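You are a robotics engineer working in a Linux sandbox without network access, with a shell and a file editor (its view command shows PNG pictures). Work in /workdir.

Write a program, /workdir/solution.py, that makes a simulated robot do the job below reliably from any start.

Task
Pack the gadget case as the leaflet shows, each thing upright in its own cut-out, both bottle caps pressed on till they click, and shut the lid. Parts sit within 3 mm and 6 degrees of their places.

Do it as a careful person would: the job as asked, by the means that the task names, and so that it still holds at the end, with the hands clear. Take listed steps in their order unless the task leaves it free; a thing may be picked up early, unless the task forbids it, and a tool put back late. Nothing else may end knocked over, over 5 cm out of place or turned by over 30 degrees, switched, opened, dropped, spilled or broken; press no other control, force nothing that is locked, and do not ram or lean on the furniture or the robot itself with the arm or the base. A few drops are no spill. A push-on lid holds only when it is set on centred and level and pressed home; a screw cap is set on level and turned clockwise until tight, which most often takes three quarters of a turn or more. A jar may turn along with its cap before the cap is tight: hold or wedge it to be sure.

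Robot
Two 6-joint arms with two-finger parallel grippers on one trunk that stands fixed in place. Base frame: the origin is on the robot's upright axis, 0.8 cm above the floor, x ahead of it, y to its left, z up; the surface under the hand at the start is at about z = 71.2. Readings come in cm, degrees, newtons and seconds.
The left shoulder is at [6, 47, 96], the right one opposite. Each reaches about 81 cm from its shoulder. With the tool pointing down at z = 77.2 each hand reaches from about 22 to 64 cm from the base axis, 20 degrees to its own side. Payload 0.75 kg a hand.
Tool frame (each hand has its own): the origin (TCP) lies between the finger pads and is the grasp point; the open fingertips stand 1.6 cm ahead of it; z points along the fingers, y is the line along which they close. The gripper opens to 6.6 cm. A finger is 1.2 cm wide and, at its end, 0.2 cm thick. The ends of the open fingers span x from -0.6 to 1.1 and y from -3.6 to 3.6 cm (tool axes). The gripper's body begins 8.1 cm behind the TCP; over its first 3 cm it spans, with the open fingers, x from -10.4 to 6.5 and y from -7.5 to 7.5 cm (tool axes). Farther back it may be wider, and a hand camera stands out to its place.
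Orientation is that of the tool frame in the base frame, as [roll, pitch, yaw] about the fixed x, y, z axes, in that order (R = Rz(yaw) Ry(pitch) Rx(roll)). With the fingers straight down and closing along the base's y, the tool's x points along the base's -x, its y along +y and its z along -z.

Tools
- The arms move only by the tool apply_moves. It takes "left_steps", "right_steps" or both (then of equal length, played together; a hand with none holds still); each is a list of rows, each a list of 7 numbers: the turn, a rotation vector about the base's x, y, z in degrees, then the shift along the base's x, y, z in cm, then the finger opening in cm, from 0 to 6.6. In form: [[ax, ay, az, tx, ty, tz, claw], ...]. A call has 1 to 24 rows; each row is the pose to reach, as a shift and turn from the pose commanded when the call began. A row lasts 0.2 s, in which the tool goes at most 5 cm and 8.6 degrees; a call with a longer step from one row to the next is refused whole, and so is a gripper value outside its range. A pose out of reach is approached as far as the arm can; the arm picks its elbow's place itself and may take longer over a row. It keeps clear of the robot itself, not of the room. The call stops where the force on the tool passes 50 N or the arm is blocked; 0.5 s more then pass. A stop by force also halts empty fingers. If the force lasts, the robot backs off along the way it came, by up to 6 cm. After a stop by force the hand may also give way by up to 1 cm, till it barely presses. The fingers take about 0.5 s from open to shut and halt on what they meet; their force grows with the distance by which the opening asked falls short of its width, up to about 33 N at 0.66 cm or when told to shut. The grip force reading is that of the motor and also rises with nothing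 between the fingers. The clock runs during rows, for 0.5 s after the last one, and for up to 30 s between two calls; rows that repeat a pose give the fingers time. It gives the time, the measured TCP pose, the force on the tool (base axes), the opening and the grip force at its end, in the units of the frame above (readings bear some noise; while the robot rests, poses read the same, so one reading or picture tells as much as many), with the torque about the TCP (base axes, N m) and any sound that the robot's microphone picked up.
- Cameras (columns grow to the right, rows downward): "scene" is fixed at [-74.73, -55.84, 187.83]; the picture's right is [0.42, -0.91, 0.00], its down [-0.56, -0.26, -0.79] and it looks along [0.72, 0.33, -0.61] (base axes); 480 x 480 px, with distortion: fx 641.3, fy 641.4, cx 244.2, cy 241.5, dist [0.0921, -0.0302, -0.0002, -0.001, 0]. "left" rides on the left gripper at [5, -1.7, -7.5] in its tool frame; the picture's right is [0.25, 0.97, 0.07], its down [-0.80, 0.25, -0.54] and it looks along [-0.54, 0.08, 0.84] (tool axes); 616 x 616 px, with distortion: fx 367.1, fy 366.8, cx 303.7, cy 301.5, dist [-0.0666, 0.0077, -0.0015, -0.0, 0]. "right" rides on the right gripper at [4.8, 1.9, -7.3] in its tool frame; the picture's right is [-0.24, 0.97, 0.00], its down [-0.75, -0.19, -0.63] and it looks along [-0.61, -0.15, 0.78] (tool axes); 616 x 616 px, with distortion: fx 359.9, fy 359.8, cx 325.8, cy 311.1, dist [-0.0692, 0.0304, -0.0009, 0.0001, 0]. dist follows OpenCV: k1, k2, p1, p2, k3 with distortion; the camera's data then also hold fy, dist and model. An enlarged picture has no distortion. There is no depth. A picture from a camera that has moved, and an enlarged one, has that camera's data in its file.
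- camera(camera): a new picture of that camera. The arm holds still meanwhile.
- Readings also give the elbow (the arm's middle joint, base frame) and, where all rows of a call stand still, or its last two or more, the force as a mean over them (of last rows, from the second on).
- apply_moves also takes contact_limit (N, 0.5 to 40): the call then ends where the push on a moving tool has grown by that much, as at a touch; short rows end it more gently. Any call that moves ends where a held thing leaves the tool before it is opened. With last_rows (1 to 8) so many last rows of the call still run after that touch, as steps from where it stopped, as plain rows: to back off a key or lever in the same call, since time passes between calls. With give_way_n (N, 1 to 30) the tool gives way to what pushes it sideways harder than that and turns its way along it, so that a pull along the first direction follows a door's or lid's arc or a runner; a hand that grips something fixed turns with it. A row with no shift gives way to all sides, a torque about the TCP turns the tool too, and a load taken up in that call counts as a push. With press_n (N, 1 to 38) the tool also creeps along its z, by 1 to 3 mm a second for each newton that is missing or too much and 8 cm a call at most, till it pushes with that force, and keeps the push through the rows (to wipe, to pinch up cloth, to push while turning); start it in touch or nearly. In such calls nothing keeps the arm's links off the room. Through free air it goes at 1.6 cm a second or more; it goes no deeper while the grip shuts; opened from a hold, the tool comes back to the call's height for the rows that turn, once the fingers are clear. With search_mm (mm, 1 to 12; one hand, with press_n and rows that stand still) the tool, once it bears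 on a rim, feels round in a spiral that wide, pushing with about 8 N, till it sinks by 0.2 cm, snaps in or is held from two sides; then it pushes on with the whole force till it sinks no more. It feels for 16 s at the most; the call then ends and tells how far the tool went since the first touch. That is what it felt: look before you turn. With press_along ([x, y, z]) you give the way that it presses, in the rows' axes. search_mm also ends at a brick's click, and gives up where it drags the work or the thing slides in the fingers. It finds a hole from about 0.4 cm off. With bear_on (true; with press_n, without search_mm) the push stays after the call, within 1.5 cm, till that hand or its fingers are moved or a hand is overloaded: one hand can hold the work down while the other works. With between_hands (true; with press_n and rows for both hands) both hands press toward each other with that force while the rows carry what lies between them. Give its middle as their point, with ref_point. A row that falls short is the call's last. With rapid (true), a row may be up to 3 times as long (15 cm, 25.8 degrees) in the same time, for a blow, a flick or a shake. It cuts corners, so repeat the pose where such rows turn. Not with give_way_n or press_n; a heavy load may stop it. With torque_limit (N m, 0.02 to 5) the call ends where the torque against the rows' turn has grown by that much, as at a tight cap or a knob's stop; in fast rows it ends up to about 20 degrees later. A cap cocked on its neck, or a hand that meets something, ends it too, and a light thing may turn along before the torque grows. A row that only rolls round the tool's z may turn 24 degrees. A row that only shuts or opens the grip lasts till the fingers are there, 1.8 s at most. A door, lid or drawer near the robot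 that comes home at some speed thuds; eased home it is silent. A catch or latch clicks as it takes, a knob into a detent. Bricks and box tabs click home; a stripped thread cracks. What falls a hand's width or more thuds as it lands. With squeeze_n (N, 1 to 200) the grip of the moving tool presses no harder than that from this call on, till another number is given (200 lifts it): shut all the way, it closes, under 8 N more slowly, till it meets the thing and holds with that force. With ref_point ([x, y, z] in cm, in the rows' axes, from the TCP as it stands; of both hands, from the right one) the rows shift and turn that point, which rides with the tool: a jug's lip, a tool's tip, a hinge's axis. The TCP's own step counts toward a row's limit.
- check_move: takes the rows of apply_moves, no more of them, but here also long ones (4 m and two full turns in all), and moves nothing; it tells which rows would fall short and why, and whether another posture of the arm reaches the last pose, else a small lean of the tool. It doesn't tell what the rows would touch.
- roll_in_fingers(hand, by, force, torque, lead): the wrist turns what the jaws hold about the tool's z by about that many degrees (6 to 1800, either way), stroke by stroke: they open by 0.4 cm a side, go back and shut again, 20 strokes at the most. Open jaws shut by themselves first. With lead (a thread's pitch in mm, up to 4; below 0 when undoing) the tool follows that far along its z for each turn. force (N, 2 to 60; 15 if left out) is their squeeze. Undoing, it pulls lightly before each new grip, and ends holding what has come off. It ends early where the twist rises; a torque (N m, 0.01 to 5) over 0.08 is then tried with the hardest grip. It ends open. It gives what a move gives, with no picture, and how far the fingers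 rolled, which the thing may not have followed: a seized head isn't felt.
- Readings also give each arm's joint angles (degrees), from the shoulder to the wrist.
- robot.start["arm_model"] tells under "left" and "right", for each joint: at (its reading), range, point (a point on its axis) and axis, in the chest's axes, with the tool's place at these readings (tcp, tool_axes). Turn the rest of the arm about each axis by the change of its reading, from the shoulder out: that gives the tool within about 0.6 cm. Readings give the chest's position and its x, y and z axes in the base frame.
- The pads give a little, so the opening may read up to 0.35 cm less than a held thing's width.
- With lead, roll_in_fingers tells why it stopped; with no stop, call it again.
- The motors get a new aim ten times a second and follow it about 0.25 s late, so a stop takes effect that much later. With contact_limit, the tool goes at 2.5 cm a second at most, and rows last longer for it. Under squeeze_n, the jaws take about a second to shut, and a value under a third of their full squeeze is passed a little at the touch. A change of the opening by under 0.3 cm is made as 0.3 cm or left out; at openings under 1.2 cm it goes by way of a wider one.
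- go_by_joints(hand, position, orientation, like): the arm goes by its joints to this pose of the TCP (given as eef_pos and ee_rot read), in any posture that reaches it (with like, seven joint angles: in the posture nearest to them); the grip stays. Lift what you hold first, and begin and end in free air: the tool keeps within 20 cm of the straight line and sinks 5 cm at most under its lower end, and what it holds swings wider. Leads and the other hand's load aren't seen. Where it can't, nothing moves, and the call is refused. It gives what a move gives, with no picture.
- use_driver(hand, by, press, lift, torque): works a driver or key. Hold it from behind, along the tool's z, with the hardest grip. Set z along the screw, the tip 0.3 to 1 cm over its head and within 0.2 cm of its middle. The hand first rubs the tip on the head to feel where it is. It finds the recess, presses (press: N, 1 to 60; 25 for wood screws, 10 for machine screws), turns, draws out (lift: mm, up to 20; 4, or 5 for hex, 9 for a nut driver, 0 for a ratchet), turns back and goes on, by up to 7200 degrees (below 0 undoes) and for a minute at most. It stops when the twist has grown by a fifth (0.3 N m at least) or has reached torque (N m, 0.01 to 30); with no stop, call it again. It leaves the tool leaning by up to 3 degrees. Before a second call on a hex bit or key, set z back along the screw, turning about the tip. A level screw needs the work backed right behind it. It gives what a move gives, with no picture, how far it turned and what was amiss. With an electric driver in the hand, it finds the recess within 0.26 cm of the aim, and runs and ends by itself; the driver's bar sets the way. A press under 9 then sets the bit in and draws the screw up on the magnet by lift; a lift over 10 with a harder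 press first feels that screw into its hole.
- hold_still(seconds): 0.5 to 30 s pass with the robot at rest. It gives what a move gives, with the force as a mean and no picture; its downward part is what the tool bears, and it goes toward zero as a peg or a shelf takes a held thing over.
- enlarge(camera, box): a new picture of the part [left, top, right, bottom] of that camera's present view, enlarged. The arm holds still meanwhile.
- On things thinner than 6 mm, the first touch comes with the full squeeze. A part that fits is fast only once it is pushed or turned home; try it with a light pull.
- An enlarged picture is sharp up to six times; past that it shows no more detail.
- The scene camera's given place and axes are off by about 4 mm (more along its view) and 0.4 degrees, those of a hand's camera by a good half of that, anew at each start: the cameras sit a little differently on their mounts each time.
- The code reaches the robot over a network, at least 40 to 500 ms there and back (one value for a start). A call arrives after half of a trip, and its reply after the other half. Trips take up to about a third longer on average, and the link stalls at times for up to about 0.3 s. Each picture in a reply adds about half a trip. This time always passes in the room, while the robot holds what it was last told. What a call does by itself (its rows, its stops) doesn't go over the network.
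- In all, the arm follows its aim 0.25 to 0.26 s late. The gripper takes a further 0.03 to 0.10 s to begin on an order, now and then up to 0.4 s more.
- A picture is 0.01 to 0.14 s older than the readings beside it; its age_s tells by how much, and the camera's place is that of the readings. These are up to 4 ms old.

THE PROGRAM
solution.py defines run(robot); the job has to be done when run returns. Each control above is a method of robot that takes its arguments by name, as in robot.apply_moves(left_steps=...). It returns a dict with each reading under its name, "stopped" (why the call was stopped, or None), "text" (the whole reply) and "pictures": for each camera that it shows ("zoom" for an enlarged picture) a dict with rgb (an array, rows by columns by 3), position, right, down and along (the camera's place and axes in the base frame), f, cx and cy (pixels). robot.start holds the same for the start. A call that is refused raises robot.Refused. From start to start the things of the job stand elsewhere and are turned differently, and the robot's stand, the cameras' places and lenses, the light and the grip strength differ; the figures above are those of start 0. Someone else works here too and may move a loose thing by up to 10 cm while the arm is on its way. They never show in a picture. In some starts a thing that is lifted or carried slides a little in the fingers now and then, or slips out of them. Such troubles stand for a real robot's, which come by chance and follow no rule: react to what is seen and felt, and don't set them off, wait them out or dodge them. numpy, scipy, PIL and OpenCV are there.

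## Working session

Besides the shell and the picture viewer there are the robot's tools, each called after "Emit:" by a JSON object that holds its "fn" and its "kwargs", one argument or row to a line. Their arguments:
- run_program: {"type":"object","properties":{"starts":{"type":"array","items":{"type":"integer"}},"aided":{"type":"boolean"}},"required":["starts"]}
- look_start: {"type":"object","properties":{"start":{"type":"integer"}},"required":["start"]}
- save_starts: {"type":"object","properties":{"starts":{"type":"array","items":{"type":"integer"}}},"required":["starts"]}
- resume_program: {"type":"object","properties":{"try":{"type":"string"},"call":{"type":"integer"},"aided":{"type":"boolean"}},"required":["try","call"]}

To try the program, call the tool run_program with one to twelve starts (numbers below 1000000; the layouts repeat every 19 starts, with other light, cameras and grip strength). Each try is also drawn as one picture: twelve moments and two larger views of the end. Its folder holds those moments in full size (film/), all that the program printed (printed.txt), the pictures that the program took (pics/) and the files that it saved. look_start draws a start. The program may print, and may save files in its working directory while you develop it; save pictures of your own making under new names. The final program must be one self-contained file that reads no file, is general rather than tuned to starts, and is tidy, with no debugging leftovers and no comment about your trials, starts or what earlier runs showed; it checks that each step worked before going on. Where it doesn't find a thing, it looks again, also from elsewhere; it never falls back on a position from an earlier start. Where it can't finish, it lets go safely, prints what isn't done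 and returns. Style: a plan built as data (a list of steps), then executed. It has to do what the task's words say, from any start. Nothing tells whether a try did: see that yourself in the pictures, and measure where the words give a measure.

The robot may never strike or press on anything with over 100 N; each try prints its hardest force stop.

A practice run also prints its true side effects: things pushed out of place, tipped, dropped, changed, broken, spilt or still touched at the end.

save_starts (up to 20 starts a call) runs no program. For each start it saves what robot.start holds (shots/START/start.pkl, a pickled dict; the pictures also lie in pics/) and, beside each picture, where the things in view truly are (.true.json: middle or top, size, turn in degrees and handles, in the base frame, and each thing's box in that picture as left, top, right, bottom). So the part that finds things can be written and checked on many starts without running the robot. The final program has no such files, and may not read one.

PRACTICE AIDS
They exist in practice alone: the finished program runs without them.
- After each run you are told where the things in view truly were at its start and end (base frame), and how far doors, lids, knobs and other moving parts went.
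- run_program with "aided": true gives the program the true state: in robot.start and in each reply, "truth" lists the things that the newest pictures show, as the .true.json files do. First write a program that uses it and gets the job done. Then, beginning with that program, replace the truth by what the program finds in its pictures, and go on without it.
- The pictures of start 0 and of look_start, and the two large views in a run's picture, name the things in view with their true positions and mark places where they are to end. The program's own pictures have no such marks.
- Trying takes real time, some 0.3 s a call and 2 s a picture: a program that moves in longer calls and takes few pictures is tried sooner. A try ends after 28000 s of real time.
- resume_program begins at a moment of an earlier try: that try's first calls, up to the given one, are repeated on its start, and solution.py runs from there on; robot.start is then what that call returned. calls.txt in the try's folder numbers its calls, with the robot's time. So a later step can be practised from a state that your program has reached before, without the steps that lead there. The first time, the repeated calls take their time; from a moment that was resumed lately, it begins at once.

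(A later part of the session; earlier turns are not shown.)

```bash
cd /workdir && cat src/f_scene.py
```

```text
# ---------------------------------------------------------------- knowing where things are

SURE = 0.42


def likelier(close, wide):
    """The fit that kept close to what was expected, unless the free one is clearly better."""
    return wide if wide.match > close.match + 0.02 + 0.5 / (wide.seen + 1) else close


class Scene:
    """What is known of the things on the bed, and the looking that keeps it true."""

    def __init__(self, robot):
        self.arms = [Arm(robot, "left"), Arm(robot, "right")]
        self.arms[1].partner, self.arms[0].partner = self.arms
        self.calibration = Calibration(self.arms)
        self.things = make_things()
        self.case, self.lid = make_case(self.things), Lid()
        self.insert = self.things["insert"] = make_insert(self.things)
        self.insert.belongs(self.case, (-4.2, 0, 3.72), 1.3)
        self.things["gold cap"].belongs(self.things["cologne"], (0, 0, 5.28), 1.22)
        self.things["blue cap"].belongs(self.things["mist bottle"], (0, 0, 4.97), 1.23)
        self.case_anchor = None
        self.trays = []
        self.random = np.random.default_rng(0)

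    @property
    def bed(self):
        return self.calibration.bed

    def bodies(self, *left_out):
        return [body for body in (self.case, self.lid, *self.things.values())
                if body.local is not None and body not in left_out]

    def loose(self, *left_out):
        return [thing for thing in self.bodies(self.case, self.lid, *left_out) if not thing.is_packed]

    def is_in_case(self, thing):
        return (abs((inv(self.case.pose) @ thing.pose)[:2, 3]) < self.case.size[:2] / 2 + 1).all()

    def obstacles(self, height, *left_out):
        """The bodies over a floor that lies so high over the bed."""
        return Obstacles(self.bodies(*left_out) + self.trays, self.bed + height)

    def home(self, arm):
        return arm.angles(pose(26, 42 * arm.side, 104) @ FINGERS_DOWN)

    def travel(self, arm, goal):
        """Takes an arm to these readings over the tops of the things, the other one out of its way."""
        other = arm.partner
        if abs(other.q - self.home(other)).max() > 5 and abs(goal - self.home(arm)).max() > 5:
            self.travel(other, self.home(other))
        balls, lowest = arm.bulk(), arm.lowest(arm.pose)
        if lowest < self.bed + TALLEST + 0.5:
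            arm.glide(raised(arm.pose, self.bed + TALLEST + ROOM - lowest))
        for q in route(arm, goal, self.obstacles(TALLEST, arm.load), balls):
            arm.swing(q)

    def view_from(self, arm, target, turn=0., slope=20., distance=30., flipped=False):
        """A view of the target from as near the wanted side as the arm can get.

        The sight is turned from the arm's own direction and slopes away from straight down."""
        reach = (target - arm.shoulder[:3, 3])[:2]
        yaw = math.degrees(math.atan2(reach[1], reach[0])) + turn * arm.side
        sight = arm.mount[:3, :3] @ (0, -0.29, 0.957)
        hand = FINGERS_DOWN @ pose(yaw=180 * flipped, pitch=math.degrees(math.asin(-sight[0])))
        obstacles = self.obstacles(TALLEST + 1, arm.load)
        balls = arm.bulk() + (0, 0, 0, 1.5)
        changes = product(range(-60, 61, 15), range(-20, 41, 5), range(-8, 13, 4))
        for more_yaw, more_slope, farther in sorted(changes, key=lambda c: norm(np.divide(c, (15, 5, 3)))):
            tool = (pose(*target, yaw + more_yaw, -slope - more_slope) @ hand
                    @ pose(*-arm.mount[:3, 3] - (distance + farther) * sight))
            q = arm.solve(tool)
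            if leeway(q) > 3 and tool[0, 3] > 20 and obstacles.clearance(arm.true_frames(q), balls) > 1:
                self.travel(arm, q)
                return arm.look()
        raise Trouble(f"the {arm.name} arm finds nowhere to look from")

    def views_of(self, target, distance):
        """Views from three sides, never quite the same ones."""
        arm = self.arms[int(target[1] < 0)]
        arm.claw = WIDE_OPEN
        sides = self.random.normal(((60, 28), (0, 12), (-55, 25)), (8, 2))
        return (self.view_from(arm, target, turn, slope, distance) for turn, slope in sides)

    def measure_mount(self, arm):
        """Finds where the camera sits on the hand from the fingertips before a light ground."""
        found = []
        for opening, x, y in ((3, 35, 30), (4.5, 35, 26), (3, 45, 28), (3, 28, 25), (3, 45, 40), (6, 30, 0)):
            arm.grip(opening)
            self.travel(arm, arm.angles(pose(x, y * arm.side, 102, pitch=12) @ FINGERS_DOWN))
            view = arm.look()
            view.camera, view.open[4:-4, 4:-4] = arm.mount, 1
            fit = view.fit(Fingers(arm.opening), np.eye(4), spread(np.eye(4), 0.3, 0.03, arm.mount))
            if fit.match > 0.75:
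                if any(norm((fit.pose - other)[:3, 3]) < 0.1 for other in found):
                    arm.mount = inv(fit.pose) @ arm.mount
                    arm.grip(WIDE_OPEN)
                    return
                found.append(fit.pose)
        raise Trouble(f"the {arm.name} camera does not show its fingers")

    def note_case(self, view, fit):
        """Takes in a sighting of the case, and brings the view in line with what was learnt."""
        self.case_anchor = self.case_anchor or self.calibration.new_anchor(fit.pose)
        self.calibration.add(view, self.case, fit, self.case_anchor)
        for _ in range(3):
            self.calibration.improve()
        self.case.put(self.calibration.anchored(self.case_anchor))
        view.camera = view.arm.camera(view.q)

    def search_case(self, view, centre, reach, doubt):
        turns = [pose(z=z, yaw=yaw) for yaw in range(-60, 61, 5) for z in (-doubt, 0, doubt)]
        fits = [view.fit(self.case, guess, spread(guess, 0.5 * doubt + 0.3, (doubt, doubt, 3)), self.bodies(self.case))
                for guess in sweep([view], self.case, turns, centre, reach, 0.8, 4)]
        return max((fit for fit in fits if fit.match > 0.5 and fit.seen > 40),
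                   key=lambda fit: fit.match, default=None)

    def lid_angle(self, views, angles):
        frames = [self.lid.opened(self.case, angle) for angle in angles]
        for view in views:
            view.camera = view.arm.camera(view.q)
        score = [sum(view.scores(frame, self.lid.edges(frame, view.eye), frame[None], 0.3)[0]
                     for view in views) for frame in frames]
        self.lid.turn_to(self.case, angles[np.argmax(score)])

    def calibrate(self, arm):
        """Shows the case to the arm's camera from several sides."""
        self.measure_mount(arm)
        views = []
        for turn, slope, distance, flipped in ((35, 28, 42, False), (50, 35, 24, False),
                                               (0, 30, 26, False), (-30, 25, 28, False),
                                               (45, 12, 28, True), (40, 45, 38, False)):
            known = self.case.local is not None
            centre = self.case.pose[:3, 3] if known else np.array([46, 0, self.bed])
            view = self.view_from(arm, centre - (2, 0, 0), turn, slope, distance if known else 44, flipped)
            fit = None
            if known:
                doubt = 1 if views else 3
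                fit = view.fit(self.case, self.case.pose,
                               spread(self.case.pose, 0.3 * doubt, doubt, arm.true_frames(arm.q)[5]))
            if not (fit and fit.match > 0.5):
                fit = self.search_case(view, centre, 20, 2.5)
                self.case_anchor = None if fit else self.case_anchor
            if fit:
                self.note_case(view, fit)
                views.append(view)
                self.lid_angle(views, np.arange(85, 135.))
        if len(views) < 4:
            raise Trouble(f"the {arm.name} camera does not find the case")

    def near(self, frame, body):
        """The bodies that may hide one at this place."""
        return [other for other in self.bodies(body)
                if norm((other.pose - frame)[:2, 3]) < 6 + 0.6 * (body.size.max() + other.size.max())]

    def note_thing(self, thing, frame, fits, parent=None):
        """Takes in sightings of a thing, and turns it the way round that its mark has shown."""
        if thing.mark:
            for view, fit in fits:
                clear = np.array([view.legible(thing, way) for way in thing.ways_round(fit.pose)])
                thing.votes += np.nan_to_num(clear - (0.05 if thing.is_round else 0.12))
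            ways = thing.ways_round(frame)
            thing.choice = np.argmax(thing.votes + 0.1 * ways[:, 2, 2] + 0.02 * np.eye(len(ways))[thing.choice])
            frame = ways[thing.choice]
        thing.put(frame, parent)
        if not thing.is_held:
            thing.note_seat()

    def has_room(self, thing, frame):
        """Whether a thing that stands on a tray there is clear of the other bodies."""
        return all((abs(moved(inv(other.pose), frame[:3, 3]))[:2] > other.size[:2] / 2).any()
                   for other in self.bodies(self.lid, thing))

    def merit(self, thing, fits):
        """How well outline, hue and mark suit the thing in some views."""
        match = sum(fit.seen * fit.match * min(1, 0.6 + view.hue_share(thing, fit.pose)) for view, fit in fits)
        marks = [1]
        if thing.mark and not (thing.is_round or thing.has_fallen):
            marks = [view.legible(thing, way) for view, fit in fits for way in thing.ways_round(fit.pose)]
        return (match / (sum(fit.seen for _, fit in fits) + 0.3 * thing.size.sum())
                - max(0, 0.2 - np.nan_to_num(marks).max()))

    def candidates(self, thing, views, centre, reach):
        """Places round the centre where the views agree that the thing stands: (merit, thing, fits)."""
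        step = 360 if thing.is_round else 90 / math.ceil(thing.size[0] / 2 + 4)
        turns = [pose(yaw=yaw) for yaw in np.arange(0, 360 if thing is self.insert else 180, step)]
        grid, found = (0.6 if thing is self.insert else 0.35), []
        for view in views:
            for guess in sweep([view], thing, turns, centre, reach, grid, 3):
                if not self.has_room(thing, guess) or any(
                        merit > 0.6 and norm((fits[0][1].pose - guess)[:3, 3]) < 1 for merit, _, fits in found):
                    continue
                first = view.fit(thing, guess, spread(guess, (grid, grid, 0.05), (0.3, 0.3, 5)))
                if first.match < 0.42:
                    continue
                doubt, others = spread(first.pose, (0.15, 0.15, 0.05), (0.3, 0.3, 1)), self.near(guess, thing)
                fits = [(other, other.fit(thing, first.pose, doubt, others)) for other in views]
                fits = sorted((f for f in fits if f[1].seen), key=lambda f: f[1].match * f[1].seen)
                if fits:
                    found.append((self.merit(thing, fits), thing, fits))
        return found

    def adopt(self, candidates):
        """Notes where the missing things stand, the clearest first."""
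        for merit, thing, fits in sorted(candidates, key=lambda entry: -entry[0]):
            if merit > 0.45 and thing.local is None and self.has_room(thing, fits[-1][1].pose):
                thing.votes, thing.choice = 0, 0
                self.note_thing(thing, fits[-1][1].pose, fits)

    def settle(self, thing, views, guess, shift, turn):
        """Merit, pose and fits of a thing that lies within so many cm and degrees of the guess."""
        doubt = spread(guess, shift, turn, pose(*moved(guess, thing.size * (0, 0, 0.5))))
        frame, fits = locate(views, thing, guess, doubt, self.near(guess, thing))
        return self.merit(thing, fits), frame, fits

    def examine(self, thing):
        """Finds from three sides, enlarged, just how a thing lies; forgets its place if it is not there."""
        case, views = self.case if self.is_in_case(thing) else None, []
        for view in self.views_of(thing.middle, 20 + thing.size.max() / 2):
            if case and (fit := self.sight(case, view, case.pose, 0.2, 0.5)).match > SURE:
                view.camera = case.pose @ inv(fit.pose) @ view.camera
            views.append(view.arm.zoom(view, thing.at(thing.points)))
        ways = [self.settle(thing, views, way, 0.35, 5) for way in thing.ways_round(thing.pose)]
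        thing.votes += 2 * np.array([merit for merit, _, _ in ways])
        thing.choice = np.argmax(thing.votes)
        merit, frame, fits = ways[thing.choice]
        thing.put(None)
        if merit > SURE:
            self.note_thing(thing, frame, fits, case)

    def find_fallen(self, thing, views, centre):
        """Notes where a thing lies that may have come to rest on anything, any way up."""
        grid, step, steepest = (0.8, 9, 30) if thing is self.insert else (0.45, 18, 90 * len(thing.solids))
        turns = []
        for pitch in range(0, steepest + 1, step):
            spins = 1 if thing.is_round or not pitch % 180 else 2 + 2 * round(4 * math.sin(math.radians(pitch)))
            turns += [pose(yaw=yaw, pitch=pitch) @ pose(yaw=spin * 360 / min(2, len(thing.alike)) / spins)
                      for spin in range(spins) for yaw in range(0, 360, step)]
        thing.has_fallen = True
        found = [self.settle(thing, views, guess, grid, step / 2)
                 for guess in sweep(views, thing, turns, centre, 20, grid, 6, Relief(self, thing))]
        for merit, frame, _ in sorted(found, key=lambda entry: -entry[0])[:2]:
            if merit > 0.4 and thing.local is None:
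                thing.votes, thing.choice = 0, 0
                thing.put(frame)
                self.examine(thing)

    def survey(self):
        """Calibrates the arms, then finds the things on the trays either side of the case."""
        sides = []
        for arm in self.arms:
            self.calibrate(arm)
            centre = moved(self.case.pose, np.array([-2, 31. * arm.side, Tray.FLOOR]))
            sides.append(([self.view_from(arm, centre, turn, slope, 37)
                           for turn, slope in ((65, 28), (0, 12), (-65, 25))], centre))
        for view in sides[0][0]:
            view.camera = view.arm.camera(view.q)
        for group in ([self.insert], self.things.values()):
            self.adopt([found for thing in group if thing.local is None for views, centre in sides
                        for found in self.candidates(thing, views, np.r_[centre[:2], self.bed + Tray.FLOOR], 24)])
        self.trays = [self.find_tray(views, centre) for views, centre in sides]

    def find_tray(self, views, centre):
        """The tray round the things near the centre: the four lines that lie best on edges."""
        feet = np.vstack([centre] + [thing.at(thing.points) for thing in self.loose()
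                                     if norm(thing.middle - centre) < 30])
        middle = pose(*(feet.min(0) + feet.max(0))[:2] / 2, self.bed + 0.7, heading(self.case.pose))
        line = Edges(np.outer(np.arange(-20, 21), (0, 0.5, 0)), np.array([0, 1, 0]), np.zeros(41), np.ones(41))
        for view in views:
            view.cover(self.case.sized(self.case.pose), [self.case.hull], 5)

        def side(yaw):
            frame = middle @ pose(yaw=yaw)
            ways = max(9, moved(inv(frame), feet)[:, 0].max()) + np.arange(0.4, 9, 0.15)
            poses = np.array([frame @ pose(way) for way in ways])
            score = sum(view.scores(poses[10], line, poses, 0.25) for view in views) - 0.05 * ways
            return score.max(), ways[score.argmax()]

        yaw = max(range(-35, 36), key=lambda yaw: sum(side(yaw + turn)[0] for turn in range(0, 360, 90)))
        back, left, front, right = (side(yaw + turn)[1] for turn in range(0, 360, 90))
        return Tray(middle @ pose(yaw=yaw) @ pose((back - front) / 2, (left - right) / 2, -0.7),
                    back + front, left + right, views[0].arm.side)

    def sight(self, body, view, guess, shift, turn):
        """The fit of a body that is likely at the guess, else within so many cm and degrees of it."""
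        return likelier(*(view.fit(body, guess, view.sway(guess) + share ** 2 * spread(guess, shift, turn),
                                   self.near(guess, body)) for share in (0.15, 1)))

    def check_case(self, view):
        """Brings the case's place up to date, from more views if this one does not show it there."""
        guess, is_open = pose(*self.case.pose[:2, 3], self.bed, heading(self.case.pose)), self.lid.angle > 85
        body = self.case if is_open else Shell(self.case, self.lid, self.lid.angle)
        fit = self.sight(body, view, guess, (0.4, 0.4, 0.1), (0, 0, 1.5))
        if fit.match > SURE or fit.seen < 3:
            self.case.put(fit.pose if fit.seen > 10 else self.case.pose)
            return
        (self.find_case if is_open else self.check_lid)(view.arm.partner if view.arm.load else view.arm)
        raise Trouble("the case had to be found again")

    def find_case(self, arm):
        """Looks at the whole of the open case, which may have been moved."""
        centre = np.r_[self.case.pose[:2, 3], self.bed]
        for turn, slope in ((35, 25), (0, 20), (70, 30)):
            fit = self.search_case(self.view_from(arm, centre + (0, 0, 3), turn, slope, 38), centre, 14, 0.3)
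            if fit:
                self.case.put(fit.pose)
                return
        self.check_lid(arm)

    def check_lid(self, arm):
        """Finds the case's place and the lid's angle from their outline, seen from two sides."""
        centre = np.r_[self.case.pose[:2, 3], self.bed]
        views = [self.view_from(arm, centre + (0, 0, 8), turn, slope, 40)
                 for turn, slope in self.random.normal(((40, 25), (-20, 35)), (5, 2))]
        turns = [pose(yaw=heading(self.case.pose) + yaw) for yaw in range(-35, 36, 5)]

        def tried(angle, guess):
            doubt = spread(guess, (0.7, 0.7, 0.03), (0.05, 0.05, 3))
            frame, fits = locate(views, Shell(self.case, self.lid, angle), guess, doubt, ())
            return sum(fit.match * fit.seen for _, fit in fits) / (20 + sum(fit.seen for _, fit in fits)), angle, frame

        found = [tried(angle, guess) for angle in range(0, 121, 7)
                 for guess in sweep(views, Shell(self.case, self.lid, angle), turns, centre, 12, 0.8, 1)]
        _, angle, frame = max(found, key=lambda entry: entry[0], default=(0, 0, self.case.pose))
        match, angle, frame = max((tried(near, frame) for near in range(max(0, angle - 5), angle + 6)),
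                                  key=lambda entry: entry[0])
        if match < SURE:
            raise Trouble("the case is not to be seen")
        self.case.put(frame)
        self.lid.turn_to(self.case, angle)

    def shows(self, view, thing):
        """Whether the view shows the thing about where it was, or nothing of that place; notes where."""
        tilt = 3 if thing.parent or thing.has_fallen else 0.2
        fit = self.sight(thing, view, thing.pose, (0.5, 0.5, 0.15 + 0.05 * tilt), (tilt, tilt, 4))
        if self.merit(thing, [(view, fit)]) < SURE:
            return fit.seen < 0.7 * thing.size.sum() and fit.match > SURE or fit.seen < 0.3 * thing.size.sum()
        self.note_thing(thing, fit.pose, [(view, fit)], thing.parent)
        return True

    def shows_load(self, view):
        """Whether the view shows the held thing; notes how it sits in the fingers."""
        arm, thing = view.arm, view.arm.load
        guess, pads = arm.pose @ arm.hold, arm.pose @ pose(*Fingers.PAD)
        fit = likelier(*(view.fit(thing, guess, spread(guess, (slide, 0.08, slide), (1.5, swing, 2), pads))
                         for slide, swing in ((0.13, 2), (0.5, 8))))
        if fit.match < SURE + 0.1:
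            return False
        self.note_thing(thing, fit.pose, [(view, fit)], arm)
        if norm(untwist(inv(arm.hold) @ thing.local) * (1, 1, 1, 3, 3, 3)) > 0.5:
            arm.hold = thing.local
            raise Trouble(f"the {thing.name} has slid in the fingers")
        return True

    def forget_missing(self, views):
        """Forgets the places of loose things that the views should show but do not."""
        for thing in self.loose():
            fits = [(view, self.sight(thing, view, thing.pose, (0.5, 0.5, 0.15), (1, 1, 4))) for view in views]
            if sum(fit.seen for _, fit in fits) > 2 * thing.size.sum() and self.merit(thing, fits) < 0.3:
                thing.put(None)

    def search(self, thing):
        """Looks for a thing round where it was last, then on the trays and round the case."""
        places = [body.pose[:3, 3] for body in (*self.trays, self.case)]
        if thing.last_place is not None:
            last = thing.last_place[:3, 3]
            places = sorted(places + [last], key=lambda place: norm(place - last))
        for place in places:
            centre = np.r_[place[:2], self.bed + Tray.FLOOR]
            views = list(self.views_of(centre, 32))
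            self.forget_missing(views)
            if not thing.has_fallen:
                self.adopt(self.candidates(thing, views, centre, 16))
            if thing.local is None:
                self.find_fallen(thing, views, centre)
            if thing.local is not None:
                return
        raise Trouble(f"the {thing.name} is not to be found")
```

```bash
cd /workdir && cat src/g_plan.py src/e_space.py
```

```text
# ---------------------------------------------------------------- choosing grasps and stops

# tool: the tool's pose in the thing's frame.
Grasp = namedtuple("Grasp", "arm tool width")
RELAY_COST = 3.


def grasps(thing, arm, any_way):
    """Grasps on opposite sides of a thing, from its top or from any way about the line between the pads."""
    points = thing.handle.points
    low, high = points[:, 2].min(), points[:, 2].max()
    height = 1.05 if thing.seat.holder.colour else max(thing.seat.depth + 0.8, low + 0.85, high - 1.2)
    yaws = (0,) if thing.is_round else (0, 90, 180, 270)
    sides = [(pose(z=height * thing.scale, yaw=yaw), range(-55, 56, 5)) for yaw in yaws]
    if any_way:
        turns = [pose(yaw=yaw) for yaw in yaws] + (FACES[3:5] if len(thing.solids) == 1 else [])
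        sides += [(pose(z=(low + high) / 2 * thing.scale) @ turn, range(0, 360, 15)) for turn in turns]
    found = []
    for side, tilts in sides:
        length, width, _ = np.ptp(points @ side[:3, :3], axis=0) * thing.scale
        shifts = (-0.2 * length, 0, 0.2 * length) if length > 5 else (0,)
        found += [Grasp(arm, side @ pose(shift, pitch=180 + tilt) @ pose(*-Fingers.PAD), width)
                  for shift in shifts for tilt in tilts if width < WIDE_OPEN - 0.75]
    return found


def efforts(thing, options, frames):
    """The cost of having the thing at each frame, in each of its like turns, with each grasp."""
    turned = frames[:, None] @ np.array([pose(yaw=yaw) for yaw in thing.same])
    floors = (frames[:, 2, :3] @ thing.points.T * thing.scale + frames[:, 2, 3:]).min(1)[:, None]
    costs = np.full(turned.shape[:2] + (len(options),), np.inf)
    for k, (arm, tool, width) in enumerate(options):
        tools = turned @ tool
        tilt = np.degrees(np.arccos(np.clip(-tools[..., 2, 2], -1, 1)))
        fine = (tilt < 56) & (tools[..., 2, :] @ (*BRACKET[:3], 1) > floors + BRACKET[3] - 0.2)
        spare = np.minimum(*(leeway(arm.solve_roughly(raised(tools[fine], z))) for z in (0, 9))) - 3
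        sight = (tool @ arm.mount)[:3, 3]
        blind = math.exp(-(norm(sight[:2]) / 2.5) ** 2) * (2 if thing.size[2] > 0.7 * thing.size[0] else 0.3)
        awkward = blind + max(0, 2 * (width - 5)) + 0.5 * norm(moved(tool, Fingers.PAD)[:2])
        costs[fine, k] = np.where(spare > 0, (tilt[fine] / 30) ** 2 + np.exp(-abs(spare) / 3) + awkward, np.inf)
    return costs


def relay_stops(scene, thing, faces):
    """Level places that bear the thing on these faces and have room for it: on the trays or the case."""
    relief, back = Relief(scene, thing), inv(scene.case.sized(scene.case.pose))
    highest = widened(relief.height + relief.gap, 0.6 / relief.CELL)
    bearing = relief.height * relief.is_firm

    def spots(body, spacing, counts, turn):
        frame = back @ body.sized(body.pose)
        points = moved(frame, spacing * np.array(list(product(*(range(-n, n + 1) for n in (*counts, 0))))))
        return [(x, y, heading(frame) + yaw) for x, y, _ in points for yaw in range(0, 360, turn)]

    places = spots(scene.case, 0.6, (16, 22), 15) + [spot for tray in scene.trays for spot in spots(tray, 1.5, (9, 9), 15)]
    np.random.default_rng(0).shuffle(places)
    places = [spot for body in (*scene.case.family()[1:], thing) for spot in spots(body, 0, (0, 0), 45)] + places
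    ways, stops = np.exp(1j * np.radians(np.arange(0, 360, 15))), []

    @cache
    def footprint(length, width, radius, yaw):
        outline = moved(pose(yaw=yaw), ring((length, width), radius, 0))[:, :2] * 0.98 / relief.CELL
        area = np.zeros((161, 161), np.uint8)
        for share, value in ((1, 1), (1 - 0.5 / min(length, width), 2)):
            cv2.fillConvexPoly(area, np.int32(share * outline + 80.5), value)
        rows, columns = np.array(np.nonzero(area)) - 80
        return (rows * len(highest) + columns, area[area > 0] == 2,
                relief.CELL * (np.outer(columns, ways.real) + np.outer(rows, ways.imag)))

    for face in faces:
        low, high = (f(moved(face, thing.points), 0) for f in (np.min, np.max))
        length, width, _ = high - low
        rolls = thing.is_round and lean(face) > 45
        margin, found = min(1., 0.28 * min(length, width)), []
        for x, y, yaw in places:
            cells, sole, spans = footprint(length, width, length * (thing.is_round and not rolls), yaw)
            cells = cells + relief.cells(np.array([x, y]))
            rest = highest.take(cells, mode="clip").max()
            if 0.5 < rest < 1.2 or rest > 6:
                continue
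            borne = sole & (bearing.take(cells, mode="clip") > rest - 0.05)
            if (borne == sole).all() or not rolls and spans[borne].max(0, initial=0).min() > margin:
                stop = Stop(scene.case, pose(x, y, rest, yaw) @ pose(*-(low + high)[:2] / 2, -low[2]) @ face, 0.)
                found.append(stop if rest > 1 else Stop(None, stop.pose, 0.3))
                if len(found) * len(faces) >= (400 if thing.is_round else 1200):
                    break
        stops += found
    return stops


def crowding(scene, stop):
    """The cost of leaving a thing at a stop for a while: it has to be on a tray, away from the others."""
    if stop.holder or lean(stop.pose) > 5:
        return np.inf
    return sum(8 * math.exp(-(norm(thing.middle - stop.pose[:3, 3]) / 7) ** 2)
               for thing in scene.loose())


def best_way(scene, thing, whim, aside=False):
    """The cost of the way to the thing's seat, or aside, and its first move: a grasp or, if it is held, a stop.

    The way may pass stops where the thing is taken anew. Whim lets other ways have a turn."""
    obstacles, is_upright = scene.obstacles(Tray.FLOOR, thing), not thing.has_fallen or thing.is_soft

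    @cache
    def hand(arm, opening):
        return arm.balls(min(WIDE_OPEN, opening))

    def check(stop, turn, option):
        arm, tool, width = options[option]
        tool = stops[stop].pose @ pose(yaw=thing.same[turn]) @ tool
        balls = swept(hand(arm, width + (0.5 if stop == 1 else 1.2)), tool)
        gap = obstacles.clearance(arm.frames(arm.angles(tool)), balls)
        costs[stop, turn, option] += np.inf if gap < TIGHT - 0.15 * whim else max(0, 10 * (0.5 - gap))
        checked[stop, turn, option], table[stop, option] = True, costs[stop, :, option].min()

    attempts = [([], RELAY_COST + 1), (FACES[:1], 100 if is_upright else 12)]
    for faces, limit in attempts + ([] if is_upright else [(FACES[:2 if thing.is_round else 5], 100)]):
        options = [grasp for arm in scene.arms for grasp in grasps(thing, arm, len(faces) > 1)]
        options += [Grasp(thing.parent, inv(thing.local), thing.parent.opening)] if thing.is_held else []
        stops = [Stop(None, thing.pose, 0), thing.seat] + (relay_stops(scene, thing, faces) if faces else [])
        finish = np.array([crowding(scene, stop) if aside else 0 if stop is thing.seat else np.inf for stop in stops])
        costs = efforts(thing, options, np.array([stop.pose for stop in stops]))
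        costs += whim * scene.random.random(len(options))
        # Held by its tab's thin side, the insert is too short to come to rest on the posts.
        costs[1, :, [thing.is_soft and option.width < 2 for option in options]] = np.inf
        checked = np.zeros(costs.shape, bool)
        if thing.is_held:
            costs[0], costs[0, 0, -1], checked[0] = np.inf, 0, True
        table = costs.min(1)
        for _ in range(400):
            total, visits = cheapest_chain(table, finish)
            if total > limit:
                break
            visits = [(stop, costs[stop, :, option].argmin(), option) for stop, option in visits]
            if all(checked[visit] for visit in visits):
                stop, turn, option = visits[thing.is_held]
                turn = pose(yaw=thing.same[turn])
                if thing.is_held:
                    return total, stops[stop]._replace(local=stops[stop].local @ turn)
                return total, options[option]._replace(tool=turn @ options[option].tool)
            for stop, turn, option in (visit for visit in visits if not checked[visit]):
                check(stop, turn, option)
                if costs[stop, turn, option] == np.inf:
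                    others = np.argwhere(~checked[stop] & np.isfinite(costs[stop]))
                    for other in others[np.argsort(abs(others - (turn, option)).sum(1))[:20 if stop < 2 else 0]]:
                        check(stop, *other)
    return np.inf, None


def cheapest_chain(table, finish):
    """The cost and the visits (stop, grasp) of the best way from stop 0 to one where it may finish."""
    stops, options = map(np.arange, table.shape)
    total, rounds = finish, []
    for _ in range(4):
        onward = np.r_[np.inf, np.minimum(finish, total + RELAY_COST)[1:]]
        left = (table + onward[:, None]).argmin(0)
        rest = table[left, options] + onward[left]
        taken = (table + rest).argmin(1)
        total = table[stops, taken] + rest[taken]
        rounds.append((taken, left, onward == finish))
    stop, visits = 0, []
    for taken, left, ends in reversed(rounds):
        option = taken[stop]
        visits += [(stop, option), (left[option], option)]
        stop = left[option]
        if ends[stop]:
            break
    return total[0], visits


def best_touch(scene, points, whim):
    """An arm and a turn of its tool, as upright as can be, that take the fingertips to the points."""
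    turns = [pose(yaw=yaw, pitch=tilt) @ pose(yaw=spin) @ FINGERS_DOWN
             for yaw, tilt, spin in product(range(0, 360, 20), range(0, 56, 4), range(0, 360, 45))]
    turns = np.array([turn @ pose(*Fingers.HALF_END * np.clip(8 * turn[2, :3], -1, 1) - Fingers.TIP) for turn in turns])
    places = np.array([pose(*point) for point in (*points, points[0] + (0, 0, 4))])
    spare = np.array([leeway(arm.solve_roughly(places @ turns[:, None])).min(1) for arm in scene.arms]) - 3
    costs = 8 * (1 + turns[:, 2, 2]) + 3 * abs(turns[:, 2, 0]) + np.exp(-spare / 3)
    costs += whim * scene.random.random(costs.shape)
    obstacles = scene.obstacles(Tray.FLOOR)
    for side, k in sorted(np.argwhere(spare > 0), key=lambda index: costs[tuple(index)]):
        arm, tool = scene.arms[side], raised(places[0], 1) @ turns[k]
        if obstacles.clearance(arm.frames(arm.angles(tool)), swept(arm.balls(0), tool)) > 0.4:
            return arm, turns[k]
    raise Trouble("no arm reaches there to press")
# ---------------------------------------------------------------- keeping clear

TALLEST = 7.5
ROOM, TIGHT = 1.6, 0.2


def skin(body, frame):
    """Balls of no size on a body's outline, for clearance tests."""
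    rings = [along(ring(body.size, body.size[0] * body.is_round, z), 0.8)[0]
             for z in np.linspace(0, body.solids[0].points[:, 2].max(), 3)]
    return np.pad(moved(body.sized(frame), np.concatenate(rings)), ((0, 0), (0, 1)))


class Obstacles:
    """The bodies where they are now, over a level floor."""

    def __init__(self, bodies, floor):
        self.floor = floor
        pieces = [(body.pose, body.scale, solid) for body in bodies for solid in body.solids]
        corners = [moved(frame, scale * solid.points) for frame, scale, solid in pieces]
        self.low, self.high = (np.reshape([f(c, 0) for c in corners], (-1, 3)) for f in (np.min, np.max))
        self.certainty = np.array([solid.certainty for _, _, solid in pieces])
        self.facets = np.reshape([frame[:3, :3] @ FACETS for frame, _, _ in pieces], (-1,) + FACETS.shape)
        self.support = np.reshape([(c @ f).max(0) for c, f in zip(corners, self.facets)],
                                  (-1, FACETS.shape[1]))

    def clearance(self, frames, balls):
        """The gap, up to ROOM, round a forearm and the balls that ride on its tool."""
        centres = np.r_[moved(frames[6], balls[:, :3]), np.linspace(*frames[2:4, :3, 3], 7)]
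        radii = np.r_[balls[:, 3], [4.] * 7]
        reach = (radii + ROOM)[:, None, None]
        i, j = np.nonzero(((centres[:, None] + reach > self.low)
                           & (centres[:, None] - reach < self.high)).all(2))
        gaps = ((centres[i, None] @ self.facets[j])[:, 0] - self.support[j]).max(1) - radii[i]
        gaps = np.maximum(gaps, TIGHT + self.certainty[j] * (gaps - TIGHT))
        return min(gaps.min(initial=ROOM), (centres[:, 2] - radii).min() - self.floor)


def swept(balls, tool):
    """The balls of a hand on its way from above down to just over this pose."""
    near, nearer = ((inv(tool) @ backed(tool, way))[:3, 3] for way in (2.5, 0.5))
    return np.concatenate([balls + (*near, 0), balls + (*nearer, 0)]
                          + [balls[balls[:, 3] > 0] + (*(near + rise * tool[2, :3]), 0)
                             for rise in np.arange(1.5, 8, 1.5)])


def widened(image, radius):
    return cv2.dilate(image, cv2.getStructuringElement(cv2.MORPH_ELLIPSE, (2 * round(radius) + 1,) * 2))


class Relief:
    """What a thing would come down on: maps in the case's unscaled frame.

    They give the height, the gap to be left over it, and whether it is firm and level."""

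    CELL, HALF = 0.2, 75

    def __init__(self, scene, thing):
        self.frame = scene.case.sized(scene.case.pose)
        low, high = (f(thing.solids[0].points, 0) * thing.scale for f in (np.min, np.max))
        self.rind = min(0.7, (high - low).min() / 2)
        self.core = np.array(list(product(*(np.linspace(a, b, 2 + int(b - a))
                                            for a, b in zip(low + self.rind, high - self.rind)))))
        back, firm = inv(self.frame), scene.trays + scene.case.family()
        maps = np.zeros((round(2 * self.HALF / self.CELL),) * 2 + (3,), np.float32)

        def paint(points, *values):
            corners = np.int32((points[:, :2] + self.HALF) / self.CELL + 0.5)
            cv2.fillConvexPoly(maps, cv2.convexHull(corners), values)

        maps[..., 1] = 2
        for body in scene.trays + sorted(scene.bodies(thing), key=lambda body: body.pose[2, 3]):
            frame, is_firm = back @ body.sized(body.pose), int(body in firm)
            for solid in body.solids:
                points = moved(frame, solid.points)
                paint(points, points[:, 2].max(), 1 - is_firm, 0)
                paint(points[solid.points[:, 2] > solid.points[:, 2].max() - 0.01],
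                      points[:, 2].max(), 1 - is_firm, is_firm)
            for cut_out in body.cut_outs if is_firm else ():
                mouth = moved(frame, cut_out.rings[2])
                paint(mouth, mouth[0, 2] - 0.8, 0, 0)
        self.height, self.gap, self.is_firm = cv2.split(maps)
        self.ground = widened(self.height, 0.4 / self.CELL)

    def cells(self, points):
        x, y = np.moveaxis(np.int32((points[..., :2] + self.HALF) / self.CELL + 0.5), -1, 0)
        return y * len(self.height) + x

    def resting_heights(self, turn, places):
        """How high in the room the thing rests at each place when it has this turn."""
        back, points = inv(self.frame), moved(turn, self.core)
        round_about = self.cells(points @ back[:3, :3].T) - self.cells(np.zeros(2))
        under = self.ground.take(self.cells(moved(back, places))[:, None] + round_about, mode="clip")
        return self.frame[2, 3] + self.rind + (Body.scale * under - points[:, 2]).max(1)


def route(arm, goal, obstacles, balls):
    """Joint readings to pass on a clear way to the goal: the shortest of some random detours.

    A load is kept over the bed."""
    lever = np.array([1, 0.9, 0.6, 0.3, 0.3, 0.2])
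    nearest = min(36, arm.pose[0, 3] - 2, arm.true_frames(goal)[6, 0, 3] - 2) if arm.load else 17

    def clearance(q):
        frames = arm.true_frames(q)
        return min(obstacles.clearance(frames, balls), frames[6, 0, 3] - nearest)

    ends = [(q, clearance(q)) for q in (arm.q, goal)]

    def is_clear(way):
        points = np.concatenate([np.linspace(a, b, 2 + int(norm((b - a) * lever) / 1.5))
                                 for a, b in zip(way, way[1:])])
        return all(clearance(q) > min(ROOM, *(gap + 0.1 * norm((q - end) * lever)
                                              for end, gap in ends)) - 0.4
                   for q in random.permutation(points))

    random = np.random.default_rng(0)
    ways = [np.array([arm.q, goal])]
    for size in np.linspace(2, 22, 400):
        shares = np.sort(random.uniform(-0.15, 1.15, random.integers(1, 3))).clip(0, 1)
        detour = random.normal((0, -1, 0.5, 0, 0, 0), (0.3, 0.6, 0.7, 0.3, 0.7, 1.5), (len(shares), 6))
        stops = arm.q + np.outer(shares, goal - arm.q) + size * detour
        ways.append(np.array([arm.q, *stops.clip(JOINT_RANGE[0] + 3, JOINT_RANGE[1] - 3), goal]))
    for way in sorted(ways, key=lambda w: norm(np.diff(w, axis=0) * lever, axis=1).sum() + 4 * len(w)):
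        if is_clear(way):
            return way[1:]
    raise Trouble(f"the {arm.name} arm has no clear way")
```

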